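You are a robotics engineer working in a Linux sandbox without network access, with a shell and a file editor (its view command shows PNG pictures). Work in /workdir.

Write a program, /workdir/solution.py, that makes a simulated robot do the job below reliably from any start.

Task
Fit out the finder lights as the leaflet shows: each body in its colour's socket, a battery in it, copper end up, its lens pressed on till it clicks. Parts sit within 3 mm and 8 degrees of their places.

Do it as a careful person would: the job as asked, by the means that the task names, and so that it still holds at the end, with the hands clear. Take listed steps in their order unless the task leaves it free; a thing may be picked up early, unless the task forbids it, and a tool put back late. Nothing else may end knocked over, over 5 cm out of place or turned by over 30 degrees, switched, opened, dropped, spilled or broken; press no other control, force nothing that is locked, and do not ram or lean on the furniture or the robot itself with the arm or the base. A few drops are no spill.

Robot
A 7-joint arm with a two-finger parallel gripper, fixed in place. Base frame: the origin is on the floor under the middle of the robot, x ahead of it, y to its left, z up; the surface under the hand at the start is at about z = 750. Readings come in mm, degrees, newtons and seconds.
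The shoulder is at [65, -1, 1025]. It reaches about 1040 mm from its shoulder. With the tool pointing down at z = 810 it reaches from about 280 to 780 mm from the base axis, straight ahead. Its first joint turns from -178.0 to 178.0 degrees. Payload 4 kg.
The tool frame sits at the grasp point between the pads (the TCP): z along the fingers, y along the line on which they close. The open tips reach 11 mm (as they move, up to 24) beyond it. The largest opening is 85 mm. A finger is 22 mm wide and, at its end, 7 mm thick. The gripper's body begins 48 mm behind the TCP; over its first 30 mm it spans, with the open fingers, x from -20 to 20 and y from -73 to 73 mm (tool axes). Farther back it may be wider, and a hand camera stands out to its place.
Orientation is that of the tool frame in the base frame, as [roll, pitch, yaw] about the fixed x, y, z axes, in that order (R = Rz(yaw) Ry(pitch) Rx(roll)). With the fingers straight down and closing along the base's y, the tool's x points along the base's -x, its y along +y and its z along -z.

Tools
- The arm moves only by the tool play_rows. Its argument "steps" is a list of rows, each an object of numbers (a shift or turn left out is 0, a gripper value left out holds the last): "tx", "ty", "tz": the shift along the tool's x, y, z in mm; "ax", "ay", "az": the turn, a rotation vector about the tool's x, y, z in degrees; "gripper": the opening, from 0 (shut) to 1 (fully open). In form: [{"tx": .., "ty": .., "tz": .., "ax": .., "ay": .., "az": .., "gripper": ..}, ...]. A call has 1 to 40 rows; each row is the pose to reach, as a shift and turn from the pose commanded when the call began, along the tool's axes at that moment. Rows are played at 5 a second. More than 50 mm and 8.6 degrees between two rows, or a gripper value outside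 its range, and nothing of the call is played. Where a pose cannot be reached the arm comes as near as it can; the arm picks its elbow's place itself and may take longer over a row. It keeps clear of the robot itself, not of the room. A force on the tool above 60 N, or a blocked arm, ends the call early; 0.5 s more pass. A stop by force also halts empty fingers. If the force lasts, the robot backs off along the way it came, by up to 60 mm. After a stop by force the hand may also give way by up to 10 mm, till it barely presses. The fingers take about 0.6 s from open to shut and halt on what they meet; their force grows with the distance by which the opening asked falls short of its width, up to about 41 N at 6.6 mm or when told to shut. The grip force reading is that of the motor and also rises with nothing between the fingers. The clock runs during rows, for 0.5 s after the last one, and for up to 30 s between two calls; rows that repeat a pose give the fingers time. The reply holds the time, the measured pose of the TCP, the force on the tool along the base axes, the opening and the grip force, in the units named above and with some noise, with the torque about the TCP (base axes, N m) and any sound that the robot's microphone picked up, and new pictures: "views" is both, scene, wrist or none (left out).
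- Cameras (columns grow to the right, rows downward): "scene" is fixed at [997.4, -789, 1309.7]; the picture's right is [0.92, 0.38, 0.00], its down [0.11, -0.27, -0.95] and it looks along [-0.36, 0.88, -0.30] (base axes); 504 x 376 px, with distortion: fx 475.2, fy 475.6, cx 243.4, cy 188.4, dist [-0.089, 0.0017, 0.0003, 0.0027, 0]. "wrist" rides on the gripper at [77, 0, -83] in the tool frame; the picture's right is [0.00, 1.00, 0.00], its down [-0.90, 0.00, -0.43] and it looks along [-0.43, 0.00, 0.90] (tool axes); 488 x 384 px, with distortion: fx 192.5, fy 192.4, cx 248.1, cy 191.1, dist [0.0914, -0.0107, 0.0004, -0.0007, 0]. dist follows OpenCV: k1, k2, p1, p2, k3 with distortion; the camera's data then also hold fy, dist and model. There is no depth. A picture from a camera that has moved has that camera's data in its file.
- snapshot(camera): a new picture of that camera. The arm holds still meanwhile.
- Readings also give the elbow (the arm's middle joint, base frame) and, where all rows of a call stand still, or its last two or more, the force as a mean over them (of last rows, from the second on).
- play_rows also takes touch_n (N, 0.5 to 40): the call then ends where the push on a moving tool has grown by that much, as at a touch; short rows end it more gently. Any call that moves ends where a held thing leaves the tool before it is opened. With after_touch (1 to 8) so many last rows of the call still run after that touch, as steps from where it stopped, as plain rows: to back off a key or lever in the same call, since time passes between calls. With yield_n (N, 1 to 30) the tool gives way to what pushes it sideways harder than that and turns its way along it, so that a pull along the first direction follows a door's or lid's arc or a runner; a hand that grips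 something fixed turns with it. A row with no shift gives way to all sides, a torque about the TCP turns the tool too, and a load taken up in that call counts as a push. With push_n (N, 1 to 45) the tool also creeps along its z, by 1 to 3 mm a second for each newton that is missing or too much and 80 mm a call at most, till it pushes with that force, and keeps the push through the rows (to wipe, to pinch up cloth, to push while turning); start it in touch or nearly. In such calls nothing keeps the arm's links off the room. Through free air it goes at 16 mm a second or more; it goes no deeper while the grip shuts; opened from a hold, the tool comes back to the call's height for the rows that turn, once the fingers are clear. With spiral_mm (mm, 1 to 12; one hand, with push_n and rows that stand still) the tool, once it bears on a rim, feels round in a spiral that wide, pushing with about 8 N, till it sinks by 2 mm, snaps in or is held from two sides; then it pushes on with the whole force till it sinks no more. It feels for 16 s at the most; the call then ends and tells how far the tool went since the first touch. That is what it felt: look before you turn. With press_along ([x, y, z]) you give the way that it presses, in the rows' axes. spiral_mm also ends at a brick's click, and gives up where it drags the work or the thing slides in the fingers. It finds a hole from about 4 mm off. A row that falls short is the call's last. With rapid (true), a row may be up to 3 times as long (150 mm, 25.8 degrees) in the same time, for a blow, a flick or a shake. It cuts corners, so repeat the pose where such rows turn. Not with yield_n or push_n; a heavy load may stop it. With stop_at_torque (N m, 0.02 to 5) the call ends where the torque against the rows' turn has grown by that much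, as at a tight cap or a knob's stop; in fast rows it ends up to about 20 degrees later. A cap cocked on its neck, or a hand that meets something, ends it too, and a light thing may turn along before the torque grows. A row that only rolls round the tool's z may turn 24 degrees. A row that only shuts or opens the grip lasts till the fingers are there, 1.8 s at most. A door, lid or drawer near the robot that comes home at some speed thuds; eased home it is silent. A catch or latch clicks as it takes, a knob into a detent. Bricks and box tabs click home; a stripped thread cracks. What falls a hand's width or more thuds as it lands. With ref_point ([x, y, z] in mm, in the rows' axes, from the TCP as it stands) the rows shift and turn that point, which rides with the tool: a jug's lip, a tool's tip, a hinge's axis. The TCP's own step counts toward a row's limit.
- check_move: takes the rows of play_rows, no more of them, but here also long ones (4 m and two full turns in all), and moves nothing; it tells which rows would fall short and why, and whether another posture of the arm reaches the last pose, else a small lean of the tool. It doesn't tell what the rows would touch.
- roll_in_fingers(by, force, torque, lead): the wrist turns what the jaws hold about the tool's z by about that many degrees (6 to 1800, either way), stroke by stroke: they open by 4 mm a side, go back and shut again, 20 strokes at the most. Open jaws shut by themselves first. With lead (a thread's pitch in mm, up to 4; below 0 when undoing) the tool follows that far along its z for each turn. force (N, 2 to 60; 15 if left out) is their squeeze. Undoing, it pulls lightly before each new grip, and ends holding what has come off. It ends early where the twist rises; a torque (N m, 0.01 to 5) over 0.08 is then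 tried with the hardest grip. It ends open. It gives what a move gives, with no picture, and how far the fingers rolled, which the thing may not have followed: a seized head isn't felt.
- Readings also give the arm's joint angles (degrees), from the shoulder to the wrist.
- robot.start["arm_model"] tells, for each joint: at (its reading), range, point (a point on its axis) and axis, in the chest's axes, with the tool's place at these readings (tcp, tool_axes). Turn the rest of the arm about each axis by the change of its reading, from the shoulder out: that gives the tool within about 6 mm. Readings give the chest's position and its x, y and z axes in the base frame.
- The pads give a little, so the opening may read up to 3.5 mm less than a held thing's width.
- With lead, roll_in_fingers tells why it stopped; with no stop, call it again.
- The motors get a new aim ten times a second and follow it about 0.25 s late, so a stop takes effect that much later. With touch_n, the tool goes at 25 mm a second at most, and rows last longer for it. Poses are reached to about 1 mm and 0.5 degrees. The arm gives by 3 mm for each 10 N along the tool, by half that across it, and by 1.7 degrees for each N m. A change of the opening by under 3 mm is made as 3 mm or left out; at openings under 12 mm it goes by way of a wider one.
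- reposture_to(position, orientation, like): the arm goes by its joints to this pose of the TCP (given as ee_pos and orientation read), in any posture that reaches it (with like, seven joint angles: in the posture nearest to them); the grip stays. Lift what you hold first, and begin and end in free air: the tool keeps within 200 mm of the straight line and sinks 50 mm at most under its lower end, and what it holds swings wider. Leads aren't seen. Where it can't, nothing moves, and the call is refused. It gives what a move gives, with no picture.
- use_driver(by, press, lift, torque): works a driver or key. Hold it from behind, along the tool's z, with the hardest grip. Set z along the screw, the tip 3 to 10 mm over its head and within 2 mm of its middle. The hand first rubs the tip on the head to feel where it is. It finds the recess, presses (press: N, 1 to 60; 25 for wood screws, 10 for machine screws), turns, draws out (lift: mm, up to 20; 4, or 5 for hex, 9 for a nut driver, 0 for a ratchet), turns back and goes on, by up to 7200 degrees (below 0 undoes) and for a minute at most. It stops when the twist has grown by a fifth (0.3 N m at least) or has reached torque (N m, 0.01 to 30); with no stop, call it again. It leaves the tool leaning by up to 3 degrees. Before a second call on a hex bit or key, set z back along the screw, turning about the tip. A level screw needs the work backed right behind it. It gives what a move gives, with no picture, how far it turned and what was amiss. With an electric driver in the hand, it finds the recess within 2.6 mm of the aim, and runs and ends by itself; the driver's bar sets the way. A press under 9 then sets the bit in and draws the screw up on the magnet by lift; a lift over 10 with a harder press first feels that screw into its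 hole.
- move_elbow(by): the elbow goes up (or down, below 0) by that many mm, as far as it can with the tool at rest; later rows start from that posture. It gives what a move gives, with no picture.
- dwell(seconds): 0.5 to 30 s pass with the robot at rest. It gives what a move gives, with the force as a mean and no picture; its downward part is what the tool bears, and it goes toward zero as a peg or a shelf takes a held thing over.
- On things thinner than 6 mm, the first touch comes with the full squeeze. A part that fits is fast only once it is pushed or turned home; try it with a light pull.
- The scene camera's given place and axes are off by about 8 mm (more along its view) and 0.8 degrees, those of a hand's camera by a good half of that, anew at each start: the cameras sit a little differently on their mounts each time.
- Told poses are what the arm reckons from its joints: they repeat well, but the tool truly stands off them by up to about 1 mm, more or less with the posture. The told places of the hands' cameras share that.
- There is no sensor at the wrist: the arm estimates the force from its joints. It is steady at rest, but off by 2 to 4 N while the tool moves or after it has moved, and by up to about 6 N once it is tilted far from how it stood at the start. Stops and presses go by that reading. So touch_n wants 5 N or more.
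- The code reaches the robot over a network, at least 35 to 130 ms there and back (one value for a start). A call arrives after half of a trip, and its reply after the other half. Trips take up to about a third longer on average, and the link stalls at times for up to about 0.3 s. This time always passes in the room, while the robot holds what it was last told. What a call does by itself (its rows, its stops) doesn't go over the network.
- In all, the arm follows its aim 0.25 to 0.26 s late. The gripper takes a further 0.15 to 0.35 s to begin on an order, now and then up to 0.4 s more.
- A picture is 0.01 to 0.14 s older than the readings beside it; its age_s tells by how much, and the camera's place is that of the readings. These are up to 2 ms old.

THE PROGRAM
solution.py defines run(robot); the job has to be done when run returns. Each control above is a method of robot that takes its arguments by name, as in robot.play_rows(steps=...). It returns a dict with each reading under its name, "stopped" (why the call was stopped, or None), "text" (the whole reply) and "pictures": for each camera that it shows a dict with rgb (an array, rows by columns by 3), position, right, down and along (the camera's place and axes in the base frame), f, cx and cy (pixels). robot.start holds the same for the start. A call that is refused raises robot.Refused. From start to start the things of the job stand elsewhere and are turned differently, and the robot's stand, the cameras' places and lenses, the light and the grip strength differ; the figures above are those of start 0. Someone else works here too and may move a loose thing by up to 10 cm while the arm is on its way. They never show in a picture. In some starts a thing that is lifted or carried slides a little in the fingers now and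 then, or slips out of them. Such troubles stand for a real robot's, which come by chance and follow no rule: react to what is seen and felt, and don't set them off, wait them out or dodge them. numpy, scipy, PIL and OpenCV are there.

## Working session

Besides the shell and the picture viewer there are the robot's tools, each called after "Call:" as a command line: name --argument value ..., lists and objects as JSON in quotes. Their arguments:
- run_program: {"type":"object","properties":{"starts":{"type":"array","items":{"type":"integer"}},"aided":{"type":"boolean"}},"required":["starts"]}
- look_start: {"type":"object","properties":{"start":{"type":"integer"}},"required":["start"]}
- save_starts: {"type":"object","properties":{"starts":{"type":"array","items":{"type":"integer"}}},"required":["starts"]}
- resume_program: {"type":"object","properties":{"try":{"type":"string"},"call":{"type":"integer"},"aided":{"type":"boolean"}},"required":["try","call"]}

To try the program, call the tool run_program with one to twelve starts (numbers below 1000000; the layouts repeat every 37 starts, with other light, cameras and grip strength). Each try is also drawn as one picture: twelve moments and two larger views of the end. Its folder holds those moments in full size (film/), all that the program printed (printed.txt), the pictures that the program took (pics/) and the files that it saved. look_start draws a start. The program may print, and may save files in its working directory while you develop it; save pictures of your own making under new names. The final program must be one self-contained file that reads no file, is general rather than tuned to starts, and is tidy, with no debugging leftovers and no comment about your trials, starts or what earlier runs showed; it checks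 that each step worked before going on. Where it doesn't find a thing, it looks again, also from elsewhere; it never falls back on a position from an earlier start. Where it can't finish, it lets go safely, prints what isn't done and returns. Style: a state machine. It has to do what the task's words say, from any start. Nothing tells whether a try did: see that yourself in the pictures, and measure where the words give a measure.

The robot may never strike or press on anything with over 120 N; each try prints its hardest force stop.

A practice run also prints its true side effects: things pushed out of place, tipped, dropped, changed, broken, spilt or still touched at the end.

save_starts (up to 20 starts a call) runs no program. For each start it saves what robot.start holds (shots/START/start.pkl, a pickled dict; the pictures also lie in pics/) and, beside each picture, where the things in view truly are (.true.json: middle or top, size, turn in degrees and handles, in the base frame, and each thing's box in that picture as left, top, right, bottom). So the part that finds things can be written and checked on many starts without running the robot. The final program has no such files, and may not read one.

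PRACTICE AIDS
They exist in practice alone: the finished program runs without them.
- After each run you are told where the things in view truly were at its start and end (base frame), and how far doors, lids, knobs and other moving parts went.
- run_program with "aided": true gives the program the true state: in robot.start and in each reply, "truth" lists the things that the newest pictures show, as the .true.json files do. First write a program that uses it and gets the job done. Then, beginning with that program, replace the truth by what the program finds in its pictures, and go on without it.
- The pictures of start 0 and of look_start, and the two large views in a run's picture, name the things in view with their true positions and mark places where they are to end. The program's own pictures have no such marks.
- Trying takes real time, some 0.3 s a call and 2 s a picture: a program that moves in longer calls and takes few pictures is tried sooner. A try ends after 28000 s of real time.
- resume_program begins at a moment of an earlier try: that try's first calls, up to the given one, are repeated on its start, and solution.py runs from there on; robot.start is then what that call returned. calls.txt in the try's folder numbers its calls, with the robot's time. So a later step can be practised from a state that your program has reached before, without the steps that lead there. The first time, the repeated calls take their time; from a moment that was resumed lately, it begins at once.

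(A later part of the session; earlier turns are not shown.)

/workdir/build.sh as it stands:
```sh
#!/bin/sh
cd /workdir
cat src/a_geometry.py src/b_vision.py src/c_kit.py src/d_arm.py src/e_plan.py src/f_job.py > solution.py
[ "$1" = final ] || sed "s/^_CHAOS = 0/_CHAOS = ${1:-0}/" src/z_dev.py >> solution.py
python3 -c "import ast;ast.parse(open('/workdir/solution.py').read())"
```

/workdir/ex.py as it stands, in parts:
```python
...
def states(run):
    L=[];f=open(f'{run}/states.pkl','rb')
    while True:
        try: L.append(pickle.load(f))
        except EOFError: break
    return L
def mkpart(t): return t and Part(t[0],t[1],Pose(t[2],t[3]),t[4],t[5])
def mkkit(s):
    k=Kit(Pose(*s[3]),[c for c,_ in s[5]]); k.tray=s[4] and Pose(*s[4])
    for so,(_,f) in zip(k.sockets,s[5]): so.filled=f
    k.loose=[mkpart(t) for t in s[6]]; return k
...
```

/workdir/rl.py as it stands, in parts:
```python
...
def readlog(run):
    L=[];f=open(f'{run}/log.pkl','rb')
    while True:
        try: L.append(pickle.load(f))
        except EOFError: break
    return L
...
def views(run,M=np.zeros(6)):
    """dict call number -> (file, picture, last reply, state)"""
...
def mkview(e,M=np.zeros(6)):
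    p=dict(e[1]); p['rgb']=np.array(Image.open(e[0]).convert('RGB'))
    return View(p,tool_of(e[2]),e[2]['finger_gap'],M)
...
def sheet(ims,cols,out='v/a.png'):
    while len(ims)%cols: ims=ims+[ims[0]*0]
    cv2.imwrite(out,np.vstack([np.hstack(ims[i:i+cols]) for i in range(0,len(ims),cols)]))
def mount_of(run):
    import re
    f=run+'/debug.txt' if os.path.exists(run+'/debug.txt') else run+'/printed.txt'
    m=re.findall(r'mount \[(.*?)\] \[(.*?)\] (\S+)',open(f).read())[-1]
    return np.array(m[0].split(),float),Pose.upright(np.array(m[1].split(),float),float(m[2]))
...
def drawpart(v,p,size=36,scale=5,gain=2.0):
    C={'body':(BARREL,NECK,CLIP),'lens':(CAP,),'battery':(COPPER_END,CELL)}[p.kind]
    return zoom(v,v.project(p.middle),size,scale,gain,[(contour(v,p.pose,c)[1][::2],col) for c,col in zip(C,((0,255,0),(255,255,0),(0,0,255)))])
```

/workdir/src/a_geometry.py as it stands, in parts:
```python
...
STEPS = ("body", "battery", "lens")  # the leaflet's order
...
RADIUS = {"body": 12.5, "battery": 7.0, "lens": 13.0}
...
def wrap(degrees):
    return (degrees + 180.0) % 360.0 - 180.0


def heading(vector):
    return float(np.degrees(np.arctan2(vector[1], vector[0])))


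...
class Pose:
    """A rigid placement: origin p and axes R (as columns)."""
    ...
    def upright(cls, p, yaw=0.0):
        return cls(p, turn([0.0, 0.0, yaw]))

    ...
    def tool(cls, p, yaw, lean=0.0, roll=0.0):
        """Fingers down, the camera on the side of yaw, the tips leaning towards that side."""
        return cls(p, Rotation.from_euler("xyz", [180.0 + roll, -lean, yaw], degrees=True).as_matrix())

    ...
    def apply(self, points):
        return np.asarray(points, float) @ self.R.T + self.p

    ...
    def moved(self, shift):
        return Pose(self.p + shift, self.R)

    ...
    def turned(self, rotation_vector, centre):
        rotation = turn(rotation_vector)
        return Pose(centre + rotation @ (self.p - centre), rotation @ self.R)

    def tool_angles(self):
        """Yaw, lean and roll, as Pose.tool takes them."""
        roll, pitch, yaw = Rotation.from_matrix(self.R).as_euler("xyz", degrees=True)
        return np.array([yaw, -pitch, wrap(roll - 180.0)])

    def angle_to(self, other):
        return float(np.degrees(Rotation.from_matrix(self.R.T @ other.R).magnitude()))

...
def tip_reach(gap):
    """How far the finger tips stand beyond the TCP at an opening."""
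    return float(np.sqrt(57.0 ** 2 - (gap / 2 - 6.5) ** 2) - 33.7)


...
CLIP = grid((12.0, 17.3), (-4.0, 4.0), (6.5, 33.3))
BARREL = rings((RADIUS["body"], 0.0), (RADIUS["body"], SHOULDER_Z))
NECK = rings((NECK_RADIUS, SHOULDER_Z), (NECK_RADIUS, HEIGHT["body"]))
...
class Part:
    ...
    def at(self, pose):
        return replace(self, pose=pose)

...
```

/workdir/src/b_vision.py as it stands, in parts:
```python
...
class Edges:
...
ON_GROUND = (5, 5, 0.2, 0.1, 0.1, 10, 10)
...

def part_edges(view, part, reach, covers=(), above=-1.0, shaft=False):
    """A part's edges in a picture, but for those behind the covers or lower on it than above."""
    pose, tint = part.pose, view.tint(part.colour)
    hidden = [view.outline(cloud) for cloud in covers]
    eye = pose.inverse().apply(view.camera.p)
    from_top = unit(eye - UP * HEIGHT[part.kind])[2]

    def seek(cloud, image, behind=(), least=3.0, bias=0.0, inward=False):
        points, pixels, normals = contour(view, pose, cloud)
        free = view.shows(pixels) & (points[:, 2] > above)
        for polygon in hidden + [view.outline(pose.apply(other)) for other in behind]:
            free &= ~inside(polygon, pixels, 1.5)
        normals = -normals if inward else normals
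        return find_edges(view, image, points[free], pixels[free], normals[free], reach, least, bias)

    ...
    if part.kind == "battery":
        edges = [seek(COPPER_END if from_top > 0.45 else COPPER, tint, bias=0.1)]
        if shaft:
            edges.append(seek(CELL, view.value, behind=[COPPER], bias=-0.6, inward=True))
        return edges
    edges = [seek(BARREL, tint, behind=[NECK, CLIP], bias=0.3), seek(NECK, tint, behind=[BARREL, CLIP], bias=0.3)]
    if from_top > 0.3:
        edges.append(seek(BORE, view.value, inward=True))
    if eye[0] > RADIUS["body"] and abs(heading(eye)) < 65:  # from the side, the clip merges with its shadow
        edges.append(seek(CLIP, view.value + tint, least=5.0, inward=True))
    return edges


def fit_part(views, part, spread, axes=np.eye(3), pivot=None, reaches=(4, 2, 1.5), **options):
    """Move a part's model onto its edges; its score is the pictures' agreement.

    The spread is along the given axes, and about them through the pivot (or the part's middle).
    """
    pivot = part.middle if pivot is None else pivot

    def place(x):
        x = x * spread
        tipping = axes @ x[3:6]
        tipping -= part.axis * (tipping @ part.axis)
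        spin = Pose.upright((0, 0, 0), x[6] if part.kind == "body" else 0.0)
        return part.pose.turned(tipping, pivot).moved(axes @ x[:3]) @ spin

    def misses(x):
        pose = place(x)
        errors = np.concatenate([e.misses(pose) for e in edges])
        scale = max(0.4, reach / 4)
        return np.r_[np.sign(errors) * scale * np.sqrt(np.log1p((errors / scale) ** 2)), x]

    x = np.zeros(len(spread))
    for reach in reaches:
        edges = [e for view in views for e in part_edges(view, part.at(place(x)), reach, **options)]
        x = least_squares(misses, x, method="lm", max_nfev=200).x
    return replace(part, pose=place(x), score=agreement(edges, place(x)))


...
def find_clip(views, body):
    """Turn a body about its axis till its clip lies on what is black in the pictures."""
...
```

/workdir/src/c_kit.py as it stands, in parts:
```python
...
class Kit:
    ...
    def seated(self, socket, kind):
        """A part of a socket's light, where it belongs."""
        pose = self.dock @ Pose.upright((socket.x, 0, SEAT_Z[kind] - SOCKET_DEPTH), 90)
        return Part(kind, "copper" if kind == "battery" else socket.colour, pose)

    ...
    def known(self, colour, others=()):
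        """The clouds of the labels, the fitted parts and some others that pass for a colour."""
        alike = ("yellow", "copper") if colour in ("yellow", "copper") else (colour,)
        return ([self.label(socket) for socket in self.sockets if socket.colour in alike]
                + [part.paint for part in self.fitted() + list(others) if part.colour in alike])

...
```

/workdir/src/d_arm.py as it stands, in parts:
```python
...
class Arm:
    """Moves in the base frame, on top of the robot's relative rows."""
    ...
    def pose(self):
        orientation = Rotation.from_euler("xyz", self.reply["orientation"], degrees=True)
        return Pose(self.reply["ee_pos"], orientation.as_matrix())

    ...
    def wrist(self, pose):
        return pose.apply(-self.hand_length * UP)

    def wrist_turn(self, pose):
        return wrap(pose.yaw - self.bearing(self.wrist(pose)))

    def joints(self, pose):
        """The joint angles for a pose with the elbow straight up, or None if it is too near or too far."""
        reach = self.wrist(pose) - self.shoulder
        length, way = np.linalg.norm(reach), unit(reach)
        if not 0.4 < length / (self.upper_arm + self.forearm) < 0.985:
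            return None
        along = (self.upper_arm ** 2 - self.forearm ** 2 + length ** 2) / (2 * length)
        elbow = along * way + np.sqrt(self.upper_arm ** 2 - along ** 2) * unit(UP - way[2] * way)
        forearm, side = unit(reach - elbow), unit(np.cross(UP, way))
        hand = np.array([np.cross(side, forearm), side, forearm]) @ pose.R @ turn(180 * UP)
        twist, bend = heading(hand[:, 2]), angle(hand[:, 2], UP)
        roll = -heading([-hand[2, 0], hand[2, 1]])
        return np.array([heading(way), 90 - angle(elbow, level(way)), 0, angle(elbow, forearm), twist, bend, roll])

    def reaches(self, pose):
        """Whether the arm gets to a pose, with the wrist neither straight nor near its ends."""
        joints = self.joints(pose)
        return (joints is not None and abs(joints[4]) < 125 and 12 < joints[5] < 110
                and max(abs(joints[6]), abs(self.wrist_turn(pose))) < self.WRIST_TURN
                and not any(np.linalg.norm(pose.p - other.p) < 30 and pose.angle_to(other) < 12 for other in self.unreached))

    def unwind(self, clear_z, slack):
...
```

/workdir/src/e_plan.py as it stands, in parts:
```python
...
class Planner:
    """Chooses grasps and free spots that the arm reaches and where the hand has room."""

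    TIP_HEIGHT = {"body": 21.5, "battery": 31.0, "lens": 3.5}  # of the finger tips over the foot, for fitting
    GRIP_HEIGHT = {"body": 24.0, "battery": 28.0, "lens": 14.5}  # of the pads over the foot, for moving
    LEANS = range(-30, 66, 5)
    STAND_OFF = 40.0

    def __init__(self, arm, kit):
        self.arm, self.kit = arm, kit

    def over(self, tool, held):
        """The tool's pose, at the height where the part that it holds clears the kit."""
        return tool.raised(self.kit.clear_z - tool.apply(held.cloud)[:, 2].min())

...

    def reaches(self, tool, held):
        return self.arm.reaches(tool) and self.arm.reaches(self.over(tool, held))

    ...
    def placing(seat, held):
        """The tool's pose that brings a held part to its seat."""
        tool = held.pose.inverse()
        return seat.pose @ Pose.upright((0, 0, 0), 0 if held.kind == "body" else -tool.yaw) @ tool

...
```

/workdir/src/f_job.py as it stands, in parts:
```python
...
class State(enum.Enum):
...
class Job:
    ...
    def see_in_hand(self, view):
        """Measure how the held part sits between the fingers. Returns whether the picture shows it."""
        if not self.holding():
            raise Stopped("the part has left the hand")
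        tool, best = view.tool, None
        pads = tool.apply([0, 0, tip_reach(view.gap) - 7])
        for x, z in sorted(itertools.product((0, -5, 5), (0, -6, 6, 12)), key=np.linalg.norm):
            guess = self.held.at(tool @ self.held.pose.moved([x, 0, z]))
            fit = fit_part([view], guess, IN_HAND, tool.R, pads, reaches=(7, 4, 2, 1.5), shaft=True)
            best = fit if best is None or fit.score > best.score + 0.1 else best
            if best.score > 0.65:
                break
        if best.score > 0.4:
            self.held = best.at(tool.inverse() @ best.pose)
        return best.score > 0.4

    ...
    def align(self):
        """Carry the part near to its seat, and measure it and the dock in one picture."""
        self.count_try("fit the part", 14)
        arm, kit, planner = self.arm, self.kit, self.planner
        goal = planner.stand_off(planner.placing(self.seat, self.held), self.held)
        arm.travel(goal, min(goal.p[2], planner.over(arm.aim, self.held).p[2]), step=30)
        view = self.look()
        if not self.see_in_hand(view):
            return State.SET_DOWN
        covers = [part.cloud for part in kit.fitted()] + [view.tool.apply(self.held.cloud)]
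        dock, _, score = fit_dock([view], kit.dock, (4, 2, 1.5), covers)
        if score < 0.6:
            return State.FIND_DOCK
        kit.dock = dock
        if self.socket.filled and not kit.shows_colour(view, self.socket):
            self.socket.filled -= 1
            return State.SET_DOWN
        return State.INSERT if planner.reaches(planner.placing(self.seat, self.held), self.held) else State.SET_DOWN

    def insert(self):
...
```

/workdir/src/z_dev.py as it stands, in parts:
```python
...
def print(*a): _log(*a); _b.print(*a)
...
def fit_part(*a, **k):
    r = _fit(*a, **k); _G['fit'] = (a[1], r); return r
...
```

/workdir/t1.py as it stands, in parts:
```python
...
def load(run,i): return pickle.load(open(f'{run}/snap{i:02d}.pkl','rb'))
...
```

```bash
cd /workdir && cat rl.py ex.py chk.py && awk '/^\[11[0-9]\]|^\[1[2-6][0-9]\]/{p=1} /^\[17[0-9]\]/{p=0} p' runs/011_start19/debug.txt | cut -c1-190 | head -80
```

```text
import pickle,time,sys,glob,os,json
from PIL import Image
exec(''.join(open(f'/workdir/src/{f}.py').read() for f in ('a_geometry','b_vision','c_kit','d_arm','e_plan','f_job')))
np.set_printoptions(precision=2,suppress=True,linewidth=200)
def readlog(run):
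    L=[];f=open(f'{run}/log.pkl','rb')
    while True:
        try: L.append(pickle.load(f))
        except EOFError: break
    return L
def tool_of(r): return Pose(r['ee_pos'],Rotation.from_euler('xyz',r['orientation'],degrees=True).as_matrix())
def views(run,M=np.zeros(6)):
    """dict call number -> (file, picture, last reply, state)"""
    L=readlog(run); files=sorted(glob.glob(f'{run}/pics/*_wrist.png'),key=lambda s:int(os.path.basename(s).split('_')[0])); out={}; k=0; last=None
    for e in L:
        n,name,kw,r,state=e[:5]
        if 'ee_pos' in r: last=r
        if r.get('pictures') and 'wrist' in r['pictures']:
            out[n]=(files[k],r['pictures']['wrist'],last,state,r.get('truth')); k+=1
    return out
def mkview(e,M=np.zeros(6)):
    p=dict(e[1]); p['rgb']=np.array(Image.open(e[0]).convert('RGB'))
    return View(p,tool_of(e[2]),e[2]['finger_gap'],M)
def zoom(v,centre,size=40,scale=6,gain=2.0,draw=()):
    c=np.round(centre).astype(int); x0,y0=c[0]-size,c[1]-size
    im=np.clip(v.rgb[...,::-1]*gain,0,255).astype(np.uint8)
    im=cv2.copyMakeBorder(im,200,200,200,200,cv2.BORDER_CONSTANT)[y0+200:y0+200+2*size,x0+200:x0+200+2*size]
    im=cv2.resize(im,None,fx=scale,fy=scale,interpolation=cv2.INTER_CUBIC)
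    for pts,col in draw:
        for p in pts:
            q=((p-[x0,y0]+0.5)*scale).astype(int); cv2.circle(im,tuple(int(a) for a in q),1,col,-1)
    return im
def sheet(ims,cols,out='v/a.png'):
    while len(ims)%cols: ims=ims+[ims[0]*0]
    cv2.imwrite(out,np.vstack([np.hstack(ims[i:i+cols]) for i in range(0,len(ims),cols)]))
def mount_of(run):
    import re
    f=run+'/debug.txt' if os.path.exists(run+'/debug.txt') else run+'/printed.txt'
    m=re.findall(r'mount \[(.*?)\] \[(.*?)\] (\S+)',open(f).read())[-1]
    return np.array(m[0].split(),float),Pose.upright(np.array(m[1].split(),float),float(m[2]))
def true_part(e,name,floor=None):
    for t in e[4] or []:
        if t['name']==name:
            yaw=t['yaw']+90; c=np.array(t['centre'])
            if 'body' in name: c=c-2.4*np.array([np.cos(np.radians(yaw)),np.sin(np.radians(yaw)),0])
            kind='body' if 'body' in name else 'lens' if 'lens' in name else 'battery'
            return Part(kind,name.split()[0],Pose.upright([c[0],c[1],t['foot_top_z'][0] if floor is None else floor],yaw))
def drawpart(v,p,size=36,scale=5,gain=2.0):
    C={'body':(BARREL,NECK,CLIP),'lens':(CAP,),'battery':(COPPER_END,CELL)}[p.kind]
    return zoom(v,v.project(p.middle),size,scale,gain,[(contour(v,p.pose,c)[1][::2],col) for c,col in zip(C,((0,255,0),(255,255,0),(0,0,255)))])
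exec(open('rl.py').read())
def states(run):
    L=[];f=open(f'{run}/states.pkl','rb')
    while True:
        try: L.append(pickle.load(f))
        except EOFError: break
    return L
def mkpart(t): return t and Part(t[0],t[1],Pose(t[2],t[3]),t[4],t[5])
def mkkit(s):
    k=Kit(Pose(*s[3]),[c for c,_ in s[5]]); k.tray=s[4] and Pose(*s[4])
    for so,(_,f) in zip(k.sockets,s[5]): so.filled=f
    k.loose=[mkpart(t) for t in s[6]]; return k
def examines(run):
    V=views(run); S=states(run); out=[]
    for s,nx in zip(S,S[1:]):
        if s[1]!='examine': continue
        es=[V[n] for n in V if s[0]<=n<nx[0]]; k=mkkit(s); g=mkpart(s[7])
        g=next((p for p in k.loose if p.name==g.name and p.distance(g)<0.01),g)
        out.append(([mkview(e,s[2]) for e in es],k,g,es))
    return out
"""Summarise runs from their debug logs: anomalies only."""
import sys,re,numpy as np
for run in sys.argv[1:]:
    print('==',run); cur=''; st=''
    for l in open(run+'/debug.txt'):
        l=l.rstrip(); show=False
        if l.startswith('['):
            st=l.split()[1]; n=l.split()[0]; show=st in('press','set_down','recover'); 
            if show: print(' ',l)
            continue
        w=l.split()[0] if l.split() else ''
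        if w=='plan': cur=' '.join(l.split()[1:3]); show='None' in l or 'seat False' in l
        elif w=='find_again': m=re.search(r's (\S+) off (\S+) turned (\S+)',l); show=not m or float(m[1])<.65 or float(m[2])>3 or float(m[3])>5
        elif w=='measure': m=re.search(r'-> .*tilt (\S+) .* s (\S+)',l); show=not m or float(m[2])<.6 or float(m[1])>0
        elif w=='see_in_hand':
            d=np.array(re.search(r' d \[(.*?)\]',l)[1].split(),float); r=np.array(re.search(r'rot \[(.*?)\]',l)[1].split(),float)
            show=np.abs(d).max()>2.5 or np.abs(r).max()>3.5 or float(re.search(r' s (\S+)',l)[1])<.6
        elif w=='feel':
            f=float(l.split()[1]); left=float(l.split()[3]); show=(f==9 and left>1.5) or (f==8 and left>(6.2 if 'lens' in cur else 3.5)) or f in(6,38)
        elif w=='dock': show=float(l.split()[-1])<.85
        elif w=='shows_seated': show='False' in l and st!='inspect'
        elif w=='shows_colour': show='False' in l
        elif w=='tray': show='missing []' not in l or 'unsure []' not in l
        elif w=='!': show="['heard: snap']" not in l
        elif w in('mount','All'): show=False
        else: show=True
        if show: print(' ',n,cur,'|',l.strip()[:int(__import__('os').environ.get('W',170))])
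[110] verify
  shows_seated True purple body [-0.1   0.28 -0.07] s 1.00 
[112] approach
  plan battery seat True [44.99 -0.  ] rel 129 w 14.0 o 28 
  find_again battery [281.9 547.7 776.9] tilt 0 head -83.9 s 0.74 off 0.4 turned 0.0 
[114] grasp
  feel 9 left -0.3 side [0.36 0.18] F [0.3, 0.6, -1.0] 
[117] align
  see_in_hand True d [-0.56 -0.01  0.41] rot [ 0.16  1.27 -0.  ] s 0.92 gap 14.0 
  dock [-0.19 -0.09  0.56] -0.12 1.0
  shows_colour True 
[119] set_down
  see_in_hand True d [-0.61 -0.07  1.75] rot [ 0.27  1.61 -0.  ] s 0.95 gap 14.0 
  resting [-150.65  -11.04   56.48] [71.41 -1.61] tilt 0 
  feel 6 left 1.6 side [0.35 0.25] F [-0.2, 0.4, 2.2] 
[125] examine
  measure battery [271.1 626.7 770.8] tilt 0 head -57.5 s 0.95 -> battery [270.7 626.8 775.1] tilt 0 head -0.0 s 0.85 
[131] approach
  plan battery seat True [44.87 -0.  ] rel 45 w 14.0 o 28 
  find_again battery [270.6 626.9 775.1] tilt 0 head -0.0 s 0.61 off 0.1 turned 0.0 
[133] grasp
  feel 9 left -0.6 side [-0.4  -0.36] F [0.8, 0.3, 0.5] 
[136] align
  see_in_hand True d [0.46 0.18 0.93] rot [ 0.13  1.29 -0.  ] s 0.90 gap 14.0 
  dock [ 0.11 -0.14 -0.02] 0.04 1.0
  shows_colour True 
[138] set_down
  see_in_hand True d [0.24 0.26 1.84] rot [ 0.3  1.6 -0. ] s 0.92 gap 14.0 
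  resting [-150.57  -11.95   56.58] [71.41 -1.62] tilt 0 
  feel 6 left 2.4 side [0.33 0.66] F [-0.3, -1.7, 3.2] 
[144] examine
  measure battery [270.7 626.4 771.2] tilt 0 head 26.8 s 0.92 -> battery [270.2 627.9 775.1] tilt 0 head -0.0 s 0.80 (2s)
[150] approach
  plan battery seat True [44.91 -0.  ] rel 45 w 14.0 o 28 
  find_again battery [270.1 628.  775.1] tilt 0 head -0.0 s 0.59 off 0.2 turned 0.0 
[152] grasp
  feel 9 left -0.5 side [-0.36  0.24] F [2.2, 0.0, 0.5] 
[155] align
  see_in_hand True d [-0.22  0.41  0.16] rot [-0.16  1.16  0.  ] s 0.78 gap 14.0 
  dock [ 0.08  0.21 -0.05] 0.04 1.0
  shows_colour True 
[157] set_down
  see_in_hand True d [-0.47  0.66  0.84] rot [-0.2   1.37  0.  ] s 0.88 gap 14.0 
  resting [-151.16  -11.64   55.5 ] [71.41 -1.38] tilt 0 
  feel 6 left 2.8 side [-0.17  0.42] F [1.1, -0.8, 2.8] 
[163] examine
  measure battery [270.2 627.1 771.9] tilt 0 head 26.5 s 0.88 -> battery [269.7 627.8 774.9] tilt 0 head -0.0 s 0.78 (2s)
[169] approach
  plan battery seat True [44.95 -0.  ] rel 45 w 14.0 o 28 
  find_again battery [269.7 627.9 774.9] tilt 0 head -0.0 s 0.66 off 0.0 turned 0.0 
```

```bash
cd /workdir && awk '/^\[6[0-9]\]/{p=1} /^\[10[0-9]\]/{p=0} p' runs/011_start35/debug.txt | cut -c1-190 | head -80; ls runs/011_start35 runs/011_start35/pics | head -40
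```

```text
[63] approach
  plan green body seat True [124.34  20.  ] rel -0 w 25.0 o 39 
  find_again green body [158.7 777.3 773.9] tilt 0 head 124.3 s 0.91 off 0.2 turned 0.0 
[65] grasp
  feel 9 left 0.1 side [ 0.03 -0.27] F [-0.8, 1.8, 0.2] 
[68] align
  see_in_hand True d [-1.34  0.4  -0.72] rot [-0.3  -6.51  0.91] s 0.71 gap 24.0 
  dock [ 0.16 -0.    0.18] 0.07 1.0
[70] insert
  feel 8 left 17.3 side [-0.14  0.23] F [-1.3, 0.1, 0.3] 
[72] align
  see_in_hand True d [-1.12  0.75 -1.3 ] rot [-0.13 -7.35  0.55] s 0.72 gap 24.0 
  dock [-0.    0.14 -0.24] -0.05 1.0
[74] insert
  feel 8 left 17.1 side [-0.03 -0.17] F [-1.8, 1.4, -3.0] 
[76] align
  see_in_hand True d [-0.84  0.73 -1.45] rot [-0.01 -7.39  0.2 ] s 0.68 gap 24.0 
  dock [ 0.16 -0.02  0.06] 0.01 0.99
[78] insert
  feel 8 left 17.5 side [-0.13  0.08] F [0.0, 1.2, 0.5] 
[80] align
  see_in_hand True d [-0.63  0.86 -1.46] rot [-0.11 -7.41  0.42] s 0.71 gap 24.0 
  dock [-0.12  0.09 -0.  ] -0.01 1.0
[82] insert
  feel 8 left 15.6 side [-0.71 -0.15] F [-1.7, 0.2, -2.3] 
[84] set_down
  see_in_hand True d [ 1.54  0.89 -2.17] rot [-0.04 -1.49  0.07] s 0.86 gap 24.0 
  resting [-146.67  -30.99   44.08] [81.45 21.47] tilt 0 
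  feel 6 left 6.9 side [-0.11  1.64] F [-0.5, -0.3, 0.9] 
[90] examine
  measure green body [158.  653.5 776.5] tilt 0 head 81.1 s 0.86 -> green body [157.5 653.  774.1] tilt 0 head 81.2 s 0.78 (2s)
[96] approach
  plan green body seat True [81.24 -0.  ] rel 0 w 25.0 o 39 
  find_again green body [157.5 653.  774.1] tilt 0 head 81.2 s 0.96 off 0.0 turned 0.0 
[98] grasp
  feel 9 left 0.3 side [-0.23  0.55] F [-0.6, 0.1, -0.4] 
runs/011_start35:
calls.txt
debug.txt
film
film.png
log.pkl
pics
printed.txt
solution.py
states.pkl

runs/011_start35/pics:
000_scene.json
000_scene.png
000_wrist.json
000_wrist.png
002_wrist.json
002_wrist.png
005_wrist.json
005_wrist.png
007_wrist.json
007_wrist.png
010_wrist.json
010_wrist.png
012_wrist.json
012_wrist.png
015_wrist.json
015_wrist.png
017_wrist.json
017_wrist.png
019_wrist.json
019_wrist.png
022_wrist.json
022_wrist.png
024_wrist.json
024_wrist.png
027_wrist.json
027_wrist.png
029_wrist.json
029_wrist.png
```

```bash
cd /workdir && cat > t8.py <<'EOF'
exec(open('ex.py').read())
run='runs/011_start19'
L=readlog(run); S=states(run)
class R: start=L[0][3]
arm=Arm(R)
print([ (j) for j in L[0][3]['arm_model']['range']])
for s in S:
    if s[1]=='set_down':
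        k=mkkit(s); h=mkpart(s[8]); pl=Planner(arm,k)
        so=min(k.sockets,key=lambda q:q.filled)
        t=pl.placing(k.seated(so,'battery'),h)
        for p in (t,pl.over(t,h)):
            print(s[0],so.colour,arm.reaches(p),arm.joints(p),np.linalg.norm(arm.wrist(p)-arm.shoulder)/(arm.upper_arm+arm.forearm))
EOF
python3 t8.py; grep -n "purple" runs/011_start19/debug.txt | cut -c1-170 | head; awk '/^\[9[0-9]\]/{p=1} /^\[112\]/{p=0} p' runs/011_start19/debug.txt | cut -c1-190
```

```text
[[-175.0, 175.0], [-126.0, 126.0], [-175.0, 175.0], [2.0, 145.0], [-175.0, 175.0], [-117.0, 117.0], [-175.0, 175.0]]
119 red True [ 64.73  70.02   0.    24.99   0.29  86.25 -19.84] 0.9768243145079167
119 red False None 0.986955737717852
138 red True [ 64.75  69.72   0.    25.55   0.32  86.   -19.81] 0.9757636487949173
138 red False None 0.9859447164311106
157 red True [ 64.64  69.61   0.    25.97   0.55  85.48 -19.65] 0.9749774966721496
157 red False None 0.985105751527363
63:  measure purple body [306.5 699.  773.9] tilt 0 head -8.8 s 0.83 -> purple body [306.3 699.  773.9] tilt 0 head -22.9 s 0.79 (3s)
65:  plan purple body seat True [67.13 10.  ] rel 90 w 29.8 o 44 
66:  find_again purple body [306.1 698.9 773.9] tilt 0 head -22.9 s 0.95 off 0.3 turned 0.0 
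75:  shows_seated True purple body [-0.1   0.28 -0.07] s 1.00 
247:  plan purple lens seat True [44.9 -0. ] rel 83 w 26.0 o 40 
248:  find_again purple lens [557.9 447.8 766.9] tilt 0 head -38.3 s 1.00 off 0.4 turned 0.0 
260:  shows_seated True purple lens [-0.06  0.04 -0.5 ] s 1.00 
266:  shows_seated True purple lens [0.6  0.28 0.53] s 1.00 
[92] verify
  shows_seated True blue body [ 0.31  0.48 -0.67] s 0.81 
[94] examine
  measure purple body [306.5 699.  773.9] tilt 0 head -8.8 s 0.83 -> purple body [306.3 699.  773.9] tilt 0 head -22.9 s 0.79 (3s)
[100] approach
  plan purple body seat True [67.13 10.  ] rel 90 w 29.8 o 44 
  find_again purple body [306.1 698.9 773.9] tilt 0 head -22.9 s 0.95 off 0.3 turned 0.0 
[102] grasp
  feel 9 left -0.0 side [0.26 0.24] F [1.7, 1.7, -0.4] 
[105] align
  see_in_hand True d [ 0.47 -0.89  0.44] rot [ 0.31 -0.79  0.15] s 0.99 gap 30.0 
  dock [0.02 0.19 0.07] -0.02 1.0
[107] insert
  feel 8 left 1.8 side [0.19 0.31] F [1.0, -0.1, 2.2] 
[110] verify
  shows_seated True purple body [-0.1   0.28 -0.07] s 1.00 
```

```bash
cd /workdir && cat > t9.py <<'EOF'
exec(open('ex.py').read())
run='runs/011_start35'
V=views(run); S=states(run)
ims=[]
for s,nx in zip(S,S[1:]):
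    if s[1] in('align','set_down') and 66<s[0]<102:
        n=[n for n in V if s[0]<=n<nx[0]][0]
        e=V[n]; v=mkview(e,s[2]); h=mkpart(nx[8]) if s[1]=='align' else mkpart(s[8])
        t=[t for t in e[4] if t['name']=='green body']
        p=h.at(v.tool@h.pose)
        print(n,s[1],'est',p.middle,p.pose.tilt,heading(p.axis),p.pose.yaw,'tool',v.tool.tool_angles(),'\n   ',t and {k:t[0][k] for k in t[0] if k not in('box',)})
        ims.append(drawpart(v,p,size=50,scale=4,gain=1.6))
sheet(ims,3)
EOF
python3 t9.py
```

```text
69 align est [291.31 572.33 835.88] 6.288804320360684 46.310075164112384 44.24665988415627 tool [45.3 20.2 -0.2] 
    []
73 align est [292.46 572.77 836.51] 0.8039029588844255 19.68571431071955 45.57913892759735 tool [46.  26.6  0.3] 
    []
77 align est [292.31 573.15 836.05] 0.16750775043749702 56.51072116180118 45.47218732434175 tool [45.7 27.2 -0.1] 
    []
81 align est [292.14 573.75 836.29] 0.13011066112779582 -109.18959853726416 44.67190923903496 tool [45.1 27.5  0. ] 
    []
85 set_down est [319.71 602.02 836.68] 0.14624913976101647 -58.333726888183605 38.01790454147605 tool [38.4 27.4  0.1] 
    []
102 align est [292.   573.06 836.76] 0.736700080596418 27.288857544053307 45.07476991748808 tool [45.1  0.1  0.1] 
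    []
```

View /workdir/v/a.png

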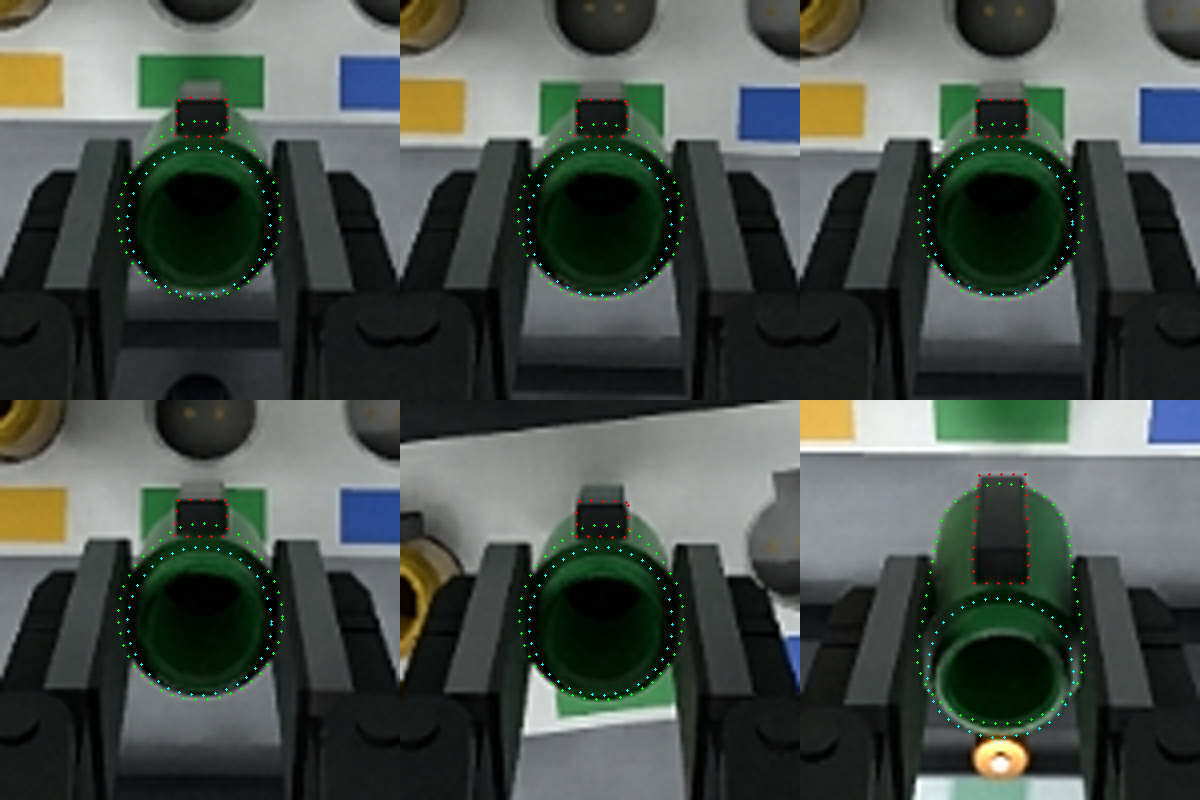

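```bash
cd /workdir && cat > t9.py <<'EOF'
exec(open('ex.py').read())
run='runs/011_start19'
V=views(run); S=states(run)
ims=[]
for n in V:
    if 94<=n<112:
        e=V[n]; t=[t for t in e[4] if t['name']=='purple body']
        print(n,e[3],t and (t[0]['centre'],t[0]['yaw']+90))
        s=[s for s in S if s[0]<=n][-1]; nx=[s for s in S if s[0]>n][0]
        v=mkview(e,s[2])
        if e[3] in('examine','approach'): p=[mkpart(t) for t in nx[6] if t[0]=='body' and t[1]=='purple'][0]
        elif e[3]=='align': h=mkpart(nx[8]); p=h.at(v.tool@h.pose)
        else: k=mkkit(s); p=k.seated([q for q in k.sockets if q.colour=='purple'][0],'body')
        ims.append(drawpart(v,p,size=40,scale=5,gain=1.6))
sheet(ims,3)
EOF
python3 t9.py
```

```text
95 examine []
97 examine []
99 examine []
101 approach []
106 align []
111 verify []
```

View /workdir/v/a.png

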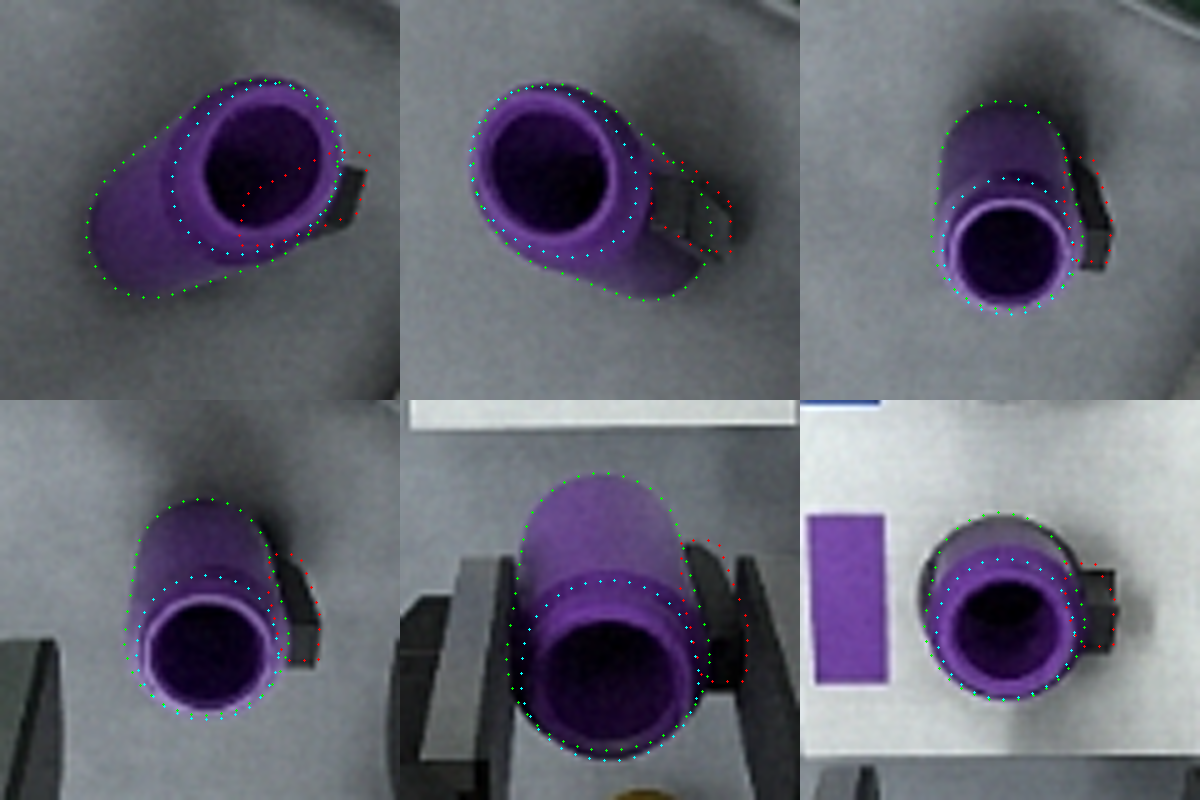

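```bash
cd /workdir && cat > t9.py <<'EOF'
exec(open('ex.py').read())
V=views('runs/011_start19')
print([ (t['name'],t['centre'],t.get('yaw')) for t in V[95][4]][:8])
S=pickle.load(open('set.pkl','rb')); print(type(S),len(S)); e=S[0] if isinstance(S,list) else list(S.items())[0]; print(type(e),[type(x) for x in e])
EOF
python3 t9.py; ls runs | tr '\n' ' '; ls runs/010_start5 runs/009_* | head -20
```

```text
[('red light body', [360.0, 637.0, 786.0], -45.0), ('battery', [283.0, 549.0, 778.0], 45.0), ('yellow light body', [394.0, 603.0, 786.0], -45.0), ('battery', [314.0, 518.0, 778.0], 45.0), ('green light body', [428.0, 570.0, 786.0], -45.0), ('battery', [345.0, 487.0, 778.0], 45.0), ('blue light body', [462.0, 536.0, 786.0], -45.0), ('battery', [376.0, 455.0, 778.0], 45.0)]
<class 'dict'> 20
<class 'tuple'> [<class 'str'>, <class 'tuple'>]
002_start1 004_start5 005_start5 006_start5 007_start5 008_start1 008_start10 008_start17 008_start3 008_start4 008_start5 008_start6 008_start7 009_start11 009_start12 009_start13 009_start14 009_start15 009_start16 009_start18 009_start19 009_start2 009_start35 009_start8 009_start9 010_start1 010_start10 010_start14 010_start18 010_start2 010_start21 010_start25 010_start30 010_start36 010_start5 010_start7 010_start9 011_start1 011_start10 011_start19 011_start21 011_start35 011_start9 runs/009_start11:
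calls.txt
debug.txt
film
film.png
log.pkl
pics
printed.txt
solution.py

runs/009_start12:
calls.txt
debug.txt
film
film.png
log.pkl
pics
printed.txt
solution.py
```

```bash
cd /workdir && cat > yawset.py <<'EOF'
exec(open('ex.py').read())
def yawset(pattern):
    out=[]
    for run in sorted(glob.glob(pattern)):
        try: V=views(run); M,dock=mount_of(run)
        except Exception as x: continue
        ns=[n for n in V if V[n][3]=='examine']; groups=[]
        for n in ns:
            if groups and n-groups[-1][-1]<=3 and len(groups[-1])<3: groups[-1].append(n)
            else: groups.append([n])
        for g in groups:
            if len(g)<3 or not V[g[0]][4]: continue
            es=[V[n] for n in g]; mid=np.mean([e[1]['position'] for e in es],0)
            for t in es[-1][4]:
                if 'body' in t['name'] and t['centre'][2]<780 and np.linalg.norm((t['centre']-mid)[:2])<55 and any(u['name']==t['name'] and u['centre']==t['centre'] for u in es[0][4]):
                    yaw=t['yaw']+90; c=np.array(t['centre'])-2.4*np.array([np.cos(np.radians(yaw)),np.sin(np.radians(yaw)),0])
                    out.append((run,es,M,Part('body',t['name'].split()[0],Pose.upright([c[0],c[1],dock.p[2]-30],yaw))))
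    return out
def evaluate(D,show=4.0):
    errs=[]
    for run,es,M,true in D:
        vs=[mkview(e,M) for e in es]
        p=fit_part(vs,find_clip(vs,true.at(true.pose@Pose.upright((0,0,0),2.5))),ON_GROUND); p=fit_part(vs,find_clip(vs,p),ON_GROUND)
        errs.append(wrap(p.pose.yaw-true.pose.yaw))
        if abs(errs[-1])>show: print(run,true.colour,round(errs[-1],1),round(p.score,2))
    e=np.array(errs); print(len(e),'mean',e.mean().round(2),'sd',e.std().round(2),'max',np.abs(e).max().round(1)); return e
if __name__=='__main__':
    D=yawset('runs/01[01]_*'); evaluate(D)
EOF
time python3 yawset.py
```

```text
runs/010_start14 red 6.0 0.54
runs/010_start14 yellow 6.4 0.53
runs/010_start14 blue 9.7 0.48
runs/010_start14 purple 7.3 0.5
runs/010_start9 blue 5.3 0.66
runs/011_start19 purple 7.1 0.91
86 mean 0.44 sd 2.23 max 9.7
real	0m47.578s
user	0m47.537s
sys	0m0.232s
```

```bash
cd /workdir && cat > t9.py <<'EOF'
exec(open('yawset.py').read().replace("__name__=='__main__'","0"))
src=open('src/b_vision.py').read(); a=src.index('def part_edges'); b=src.index('def fit_part'); base=src[a:b]
base=base.replace("bias=0.0, inward=False):","bias=0.0, inward=False, above=above):")
i=base.index("    if eye[0] > RADIUS"); head=base[:i]
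D=[d for d in yawset('runs/01[01]_*') if 'start14' not in d[0]]
variants={
'A':'''    if eye[0] > RADIUS["body"] and abs(heading(eye)) < 65:
        edges.append(seek(CLIP, view.value + tint, least=5.0, inward=True))
    else: edges.append(seek(CLIP, view.value + tint, behind=[BARREL,NECK], least=5.0, inward=True, above=max(above,29)))
    return edges
''',
'B':'''    facing = eye[0] > RADIUS["body"] and abs(heading(eye)) < 65
    edges.append(seek(CLIP, view.value + tint, behind=[] if facing else [BARREL,NECK], least=5.0, inward=True, above=max(above,22 if facing else 29)))
    return edges
''',
'C':'''    facing = eye[0] > RADIUS["body"] and abs(heading(eye)) < 65
    edges.append(seek(CLIP, view.value + tint, behind=[] if facing else [BARREL,NECK], least=5.0, inward=True, above=max(above,29)))
    return edges
'''}
for k in sys.argv[1:]:
    exec(head+variants[k]); print(k); evaluate(D,3.5)
EOF
(python3 t9.py A > o1.txt & python3 t9.py B C > o2.txt; wait); cat o1.txt o2.txt
```

```text
A
runs/010_start9 blue 4.3 0.64
81 mean -0.06 sd 0.96 max 4.3
B
runs/010_start9 blue 3.9 0.63
81 mean -0.02 sd 0.8 max 3.9
C
runs/010_start9 blue 4.3 0.63
81 mean 0.0 sd 0.92 max 4.3
```

```bash
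cd /workdir && python3 - <<'EOF'
import re
s=open('src/b_vision.py').read()
old=s[s.index('    if eye[0] > RADIUS["body"]'):s.index('def fit_part')]
new='''    facing = eye[0] > RADIUS["body"] and abs(heading(eye)) < 65
    return edges + [seek(CLIP, view.value + tint, behind=[] if facing else [BARREL, NECK], least=5.0, inward=True,
                         lowest=25.0)]  # further down, the clip merges with its shadow


'''
s=s.replace(old,new)
s=s.replace("bias=0.0, inward=False):","bias=0.0, inward=False, lowest=above):").replace("(points[:, 2] > above)","(points[:, 2] > lowest)")
open('src/b_vision.py','w').write(s)
EOF
cat > handset.py <<'EOF'
exec(open('ex.py').read())
def handset(pattern):
    out=[]
    for run in sorted(glob.glob(pattern)):
        V=views(run); S=states(run)
        for a,s,nx in zip(S,S[1:],S[2:]):
            if s[1]=='align' and a[1]=='grasp':
                ns=[n for n in V if s[0]<=n<nx[0]]
                if ns: out.append((run,ns[0],V[ns[0]],s))
    return out
class J(Job):
    def __init__(s): pass
    def holding(s): return True
def evaluate(D,kinds=STEPS):
    R={k:[] for k in kinds}
    for run,n,e,s in D:
        h=mkpart(s[8])
        if h.kind not in kinds: continue
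        j=J(); j.kit=mkkit(s); j.held=h; v=mkview(e,s[2]); ok=j.see_in_hand(v); g=j.held
        rot=Rotation.from_matrix(g.pose.R@h.pose.R.T).as_rotvec(degrees=True); foot=g.pose.p-h.pose.p
        R[h.kind].append(np.r_[foot,rot,g.score])
        if not ok or np.abs(foot).max()>2.2 or np.abs(rot).max()>2.7 or g.score<.6: print(run,n,h.name,'lean',round(v.tool.tool_angles()[1]),ok,foot,rot,round(g.score,2))
    for k in R: a=np.array(R[k]); print(k,len(a),'med',np.median(a,0),'sd',a.std(0))
if __name__=='__main__': evaluate(handset(sys.argv[1]),sys.argv[2:] or STEPS)
EOF
time python3 handset.py 'runs/011_*'
```

```text
runs/011_start19 261 green lens lean 0 True [ 0.3   0.32 -2.36] [ 0.01  0.59 -0.  ] 1.0
body 31 med [ 0.08  0.22 -0.31 -0.05 -0.7   0.07  0.83] sd [0.65 0.8  0.66 0.27 0.33 0.51 0.07]
battery 33 med [-0.08  0.07  0.91  0.    0.98 -0.    0.82] sd [0.46 0.44 0.42 0.13 0.34 0.   0.08]
lens 30 med [ 0.43 -0.   -0.67  0.01  0.24 -0.    0.94] sd [0.45 0.7  0.61 0.02 0.36 0.   0.05]
real	0m9.520s
user	0m9.494s
sys	0m0.240s
```

```bash
cd /workdir && cat > t9.py <<'EOF'
exec(open('handset.py').read().replace("__name__=='__main__'","0"))
D=handset('runs/011_*'); rng=np.random.default_rng(0); R={}
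for run,n,e,s in D:
    h=mkpart(s[8]); v=mkview(e,s[2])
    j=J(); j.kit=mkkit(s); j.held=h; j.see_in_hand(v); ref=j.held
    for k in range(2):
        sh=rng.uniform(-4,4,3)*[1,0,1]; r=rng.uniform(3,7)*(-1)**k
        j.held=ref.at(ref.pose.turned([0,r,0],np.array([0,0,tip_reach(v.gap)-7])).moved(sh)); ok=j.see_in_hand(v); g=j.held
        d=v.tool.R@(g.pose.p-ref.pose.p); rot=Rotation.from_matrix(g.pose.R@ref.pose.R.T).as_rotvec(degrees=True)[1]
        lean=round(v.tool.tool_angles()[1]); R.setdefault((h.kind,lean>7),[]).append((np.linalg.norm(d[:2]),abs(d[2]),abs(rot)))
        if np.linalg.norm(d[:2])>1.3 or not ok: print(run,n,h.name,lean,ok,sh,round(r,1),'->',d,round(rot,1),round(g.score,2))
for k in R: a=np.array(R[k]); print(k,len(a),a.mean(0),a.max(0))
EOF
time python3 t9.py
```

```text
runs/011_start1 130 battery 0 True [-3.33  0.    2.3 ] 4.0 -> [-1.54  0.12 -3.24] 1.9 0.94
runs/011_start10 141 battery 0 True [1.34 0.   3.41] 6.0 -> [-0.99 -0.91 -3.13] 1.3 0.94
runs/011_start10 165 battery 0 True [ 0.19 -0.    3.86] 5.3 -> [-0.98 -0.88 -2.87] 1.6 0.94
runs/011_start10 165 battery 0 True [-3.95  0.    3.83] -5.4 -> [-1.44 -1.19 -3.51] 1.5 0.94
runs/011_start19 52 yellow body 0 True [ 3.95  0.   -0.12] -4.7 -> [1.01 1.15 3.9 ] -1.8 0.8
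runs/011_start19 118 battery 0 True [0.03 0.   3.31] 4.9 -> [-0.93 -1.08 -3.13] 1.2 1.0
runs/011_start19 156 battery 0 True [-3.02  0.    1.47] 6.3 -> [-0.92 -1.2  -3.49] 1.5 1.0
runs/011_start19 156 battery 0 True [ 3.17  0.   -3.68] -5.8 -> [1.13 1.26 3.65] -1.3 0.77
runs/011_start19 175 battery 0 True [ 3.98 -0.   -2.63] -4.6 -> [1.02 1.21 3.32] -1.1 0.79
runs/011_start19 199 battery 0 True [ 0.52 -0.    3.19] 3.3 -> [-1.01 -1.15 -3.27] 1.2 1.0
runs/011_start19 211 battery 0 True [-1.1  -0.    3.55] 3.8 -> [-1.07 -1.23 -3.4 ] 1.4 0.98
runs/011_start19 223 battery 0 True [-3.9   0.    1.73] -5.6 -> [-1.14 -1.44 -3.52] 0.9 1.0
runs/011_start21 175 battery 0 True [ 3.16 -0.   -2.41] -5.5 -> [-1.7  -0.19 -2.68] -6.5 0.71
runs/011_start35 198 battery 0 True [-3.33 -0.    3.42] -4.9 -> [-1.1  -1.35 -3.46] 1.4 0.95
runs/011_start9 127 battery 0 True [ 3.6  -0.   -3.47] 3.1 -> [ 1.57 -0.03  3.09] -0.4 0.8
('body', False) 48 [0.32 0.71 0.37] [1.54 3.9  1.84]
('body', True) 14 [0.17 0.41 0.19] [0.32 1.05 0.6 ]
('battery', False) 66 [0.81 1.72 0.91] [1.87 3.65 6.51]
('lens', False) 60 [0.3  0.8  3.46] [1.   2.57 6.96]
real	0m31.115s
user	0m31.088s
sys	0m0.216s
```

```bash
cd /workdir && python3 - <<'EOF'
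def sub(f,a,b):
    s=open(f).read(); assert s.count(a)==1,(f,a,s.count(a)); open(f,'w').write(s.replace(a,b))
sub('src/d_arm.py','''    def joints(self, pose):
        """The joint angles for a pose with the elbow straight up, or None if it is too near or too far."""''','''    def joints(self, pose):
        """The joint angles for a pose with the elbow straight up, or None if it is too near or too far."""''')
sub('src/d_arm.py',"(self.upper_arm + self.forearm) < 0.985:","(self.upper_arm + self.forearm) < 0.997:")
sub('src/d_arm.py','''    def reaches(self, pose):
        """Whether the arm gets to a pose, with the wrist neither straight nor near its ends."""
        joints = self.joints(pose)
        return (joints is not None and abs(joints[4]) < 125 and 12 < joints[5] < 110
                and max(abs(joints[6]), abs(self.wrist_turn(pose))) < self.WRIST_TURN
                and not any(np.linalg.norm(pose.p - other.p) < 30 and pose.angle_to(other) < 12 for other in self.unreached))
''','''    def reaches(self, pose, spare=1.0):
        """Whether the arm gets to a pose, with elbow and wrist neither straight nor near their ends.

        A plan is made with room to spare; the corrections to it may use that up.
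        """
        joints = self.joints(pose)
        if joints is None or any(np.linalg.norm(pose.p - other.p) < 30 and pose.angle_to(other) < 12
                                 for other in self.unreached):
            return False
        twist = max(abs(joints[6]), abs(self.wrist_turn(pose)))
        return (joints[3] > 10 + 12 * spare and abs(joints[4]) < 145 - 20 * spare
                and 6 + 6 * spare < joints[5] < 115 - 5 * spare and twist < self.WRIST_TURN + 12 * (1 - spare))
''')
sub('src/e_plan.py','''    def reaches(self, tool, held):
        return self.arm.reaches(tool) and self.arm.reaches(self.over(tool, held))''','''    def reaches(self, tool, held, spare=1.0):
        return self.arm.reaches(tool, spare) and self.arm.reaches(self.over(tool, held), spare)''')
sub('src/e_plan.py','STAND_OFF = 40.0','STAND_OFF = 55.0')
sub('src/f_job.py','''        return State.INSERT if planner.reaches(planner.placing(self.seat, self.held), self.held) else State.SET_DOWN
''','''        within_reach = planner.reaches(planner.placing(self.seat, self.held), self.held, spare=0)
        return State.INSERT if within_reach else State.SET_DOWN
''')
sub('src/f_job.py','''        pads = tool.apply([0, 0, tip_reach(view.gap) - 7])
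''','''        pads = tool.apply([0, 0, tip_reach(view.gap) - 7])
        alike = self.kit.known(self.held.colour, self.kit.loose)
''')
sub('src/f_job.py',"reaches=(7, 4, 2, 1.5), shaft=True)","reaches=(7, 4, 2, 1.5), covers=alike, shaft=True)")
EOF
python3 handset.py 'runs/011_*'; python3 -c "
import numpy as np
for f in (.985,.997): print(2*np.degrees(np.arccos(f)))"
```

```text
runs/011_start19 261 green lens lean 0 True [ 0.3   0.32 -2.36] [ 0.01  0.59 -0.  ] 1.0
body 31 med [ 0.08  0.22 -0.31 -0.02 -0.66  0.07  0.85] sd [0.67 0.8  0.67 0.27 0.39 0.49 0.07]
battery 33 med [-0.08  0.07  0.91  0.    0.98 -0.    0.82] sd [0.46 0.44 0.42 0.13 0.34 0.   0.08]
lens 30 med [ 0.43 -0.   -0.67  0.01  0.24 -0.    0.94] sd [0.45 0.7  0.61 0.02 0.36 0.   0.05]
19.87273414428145
8.878444549685767
```

```bash
cd /workdir && ./build.sh 3 && grep -n "^_CHAOS" solution.py
```

```text
1528:_CHAOS = 3
```

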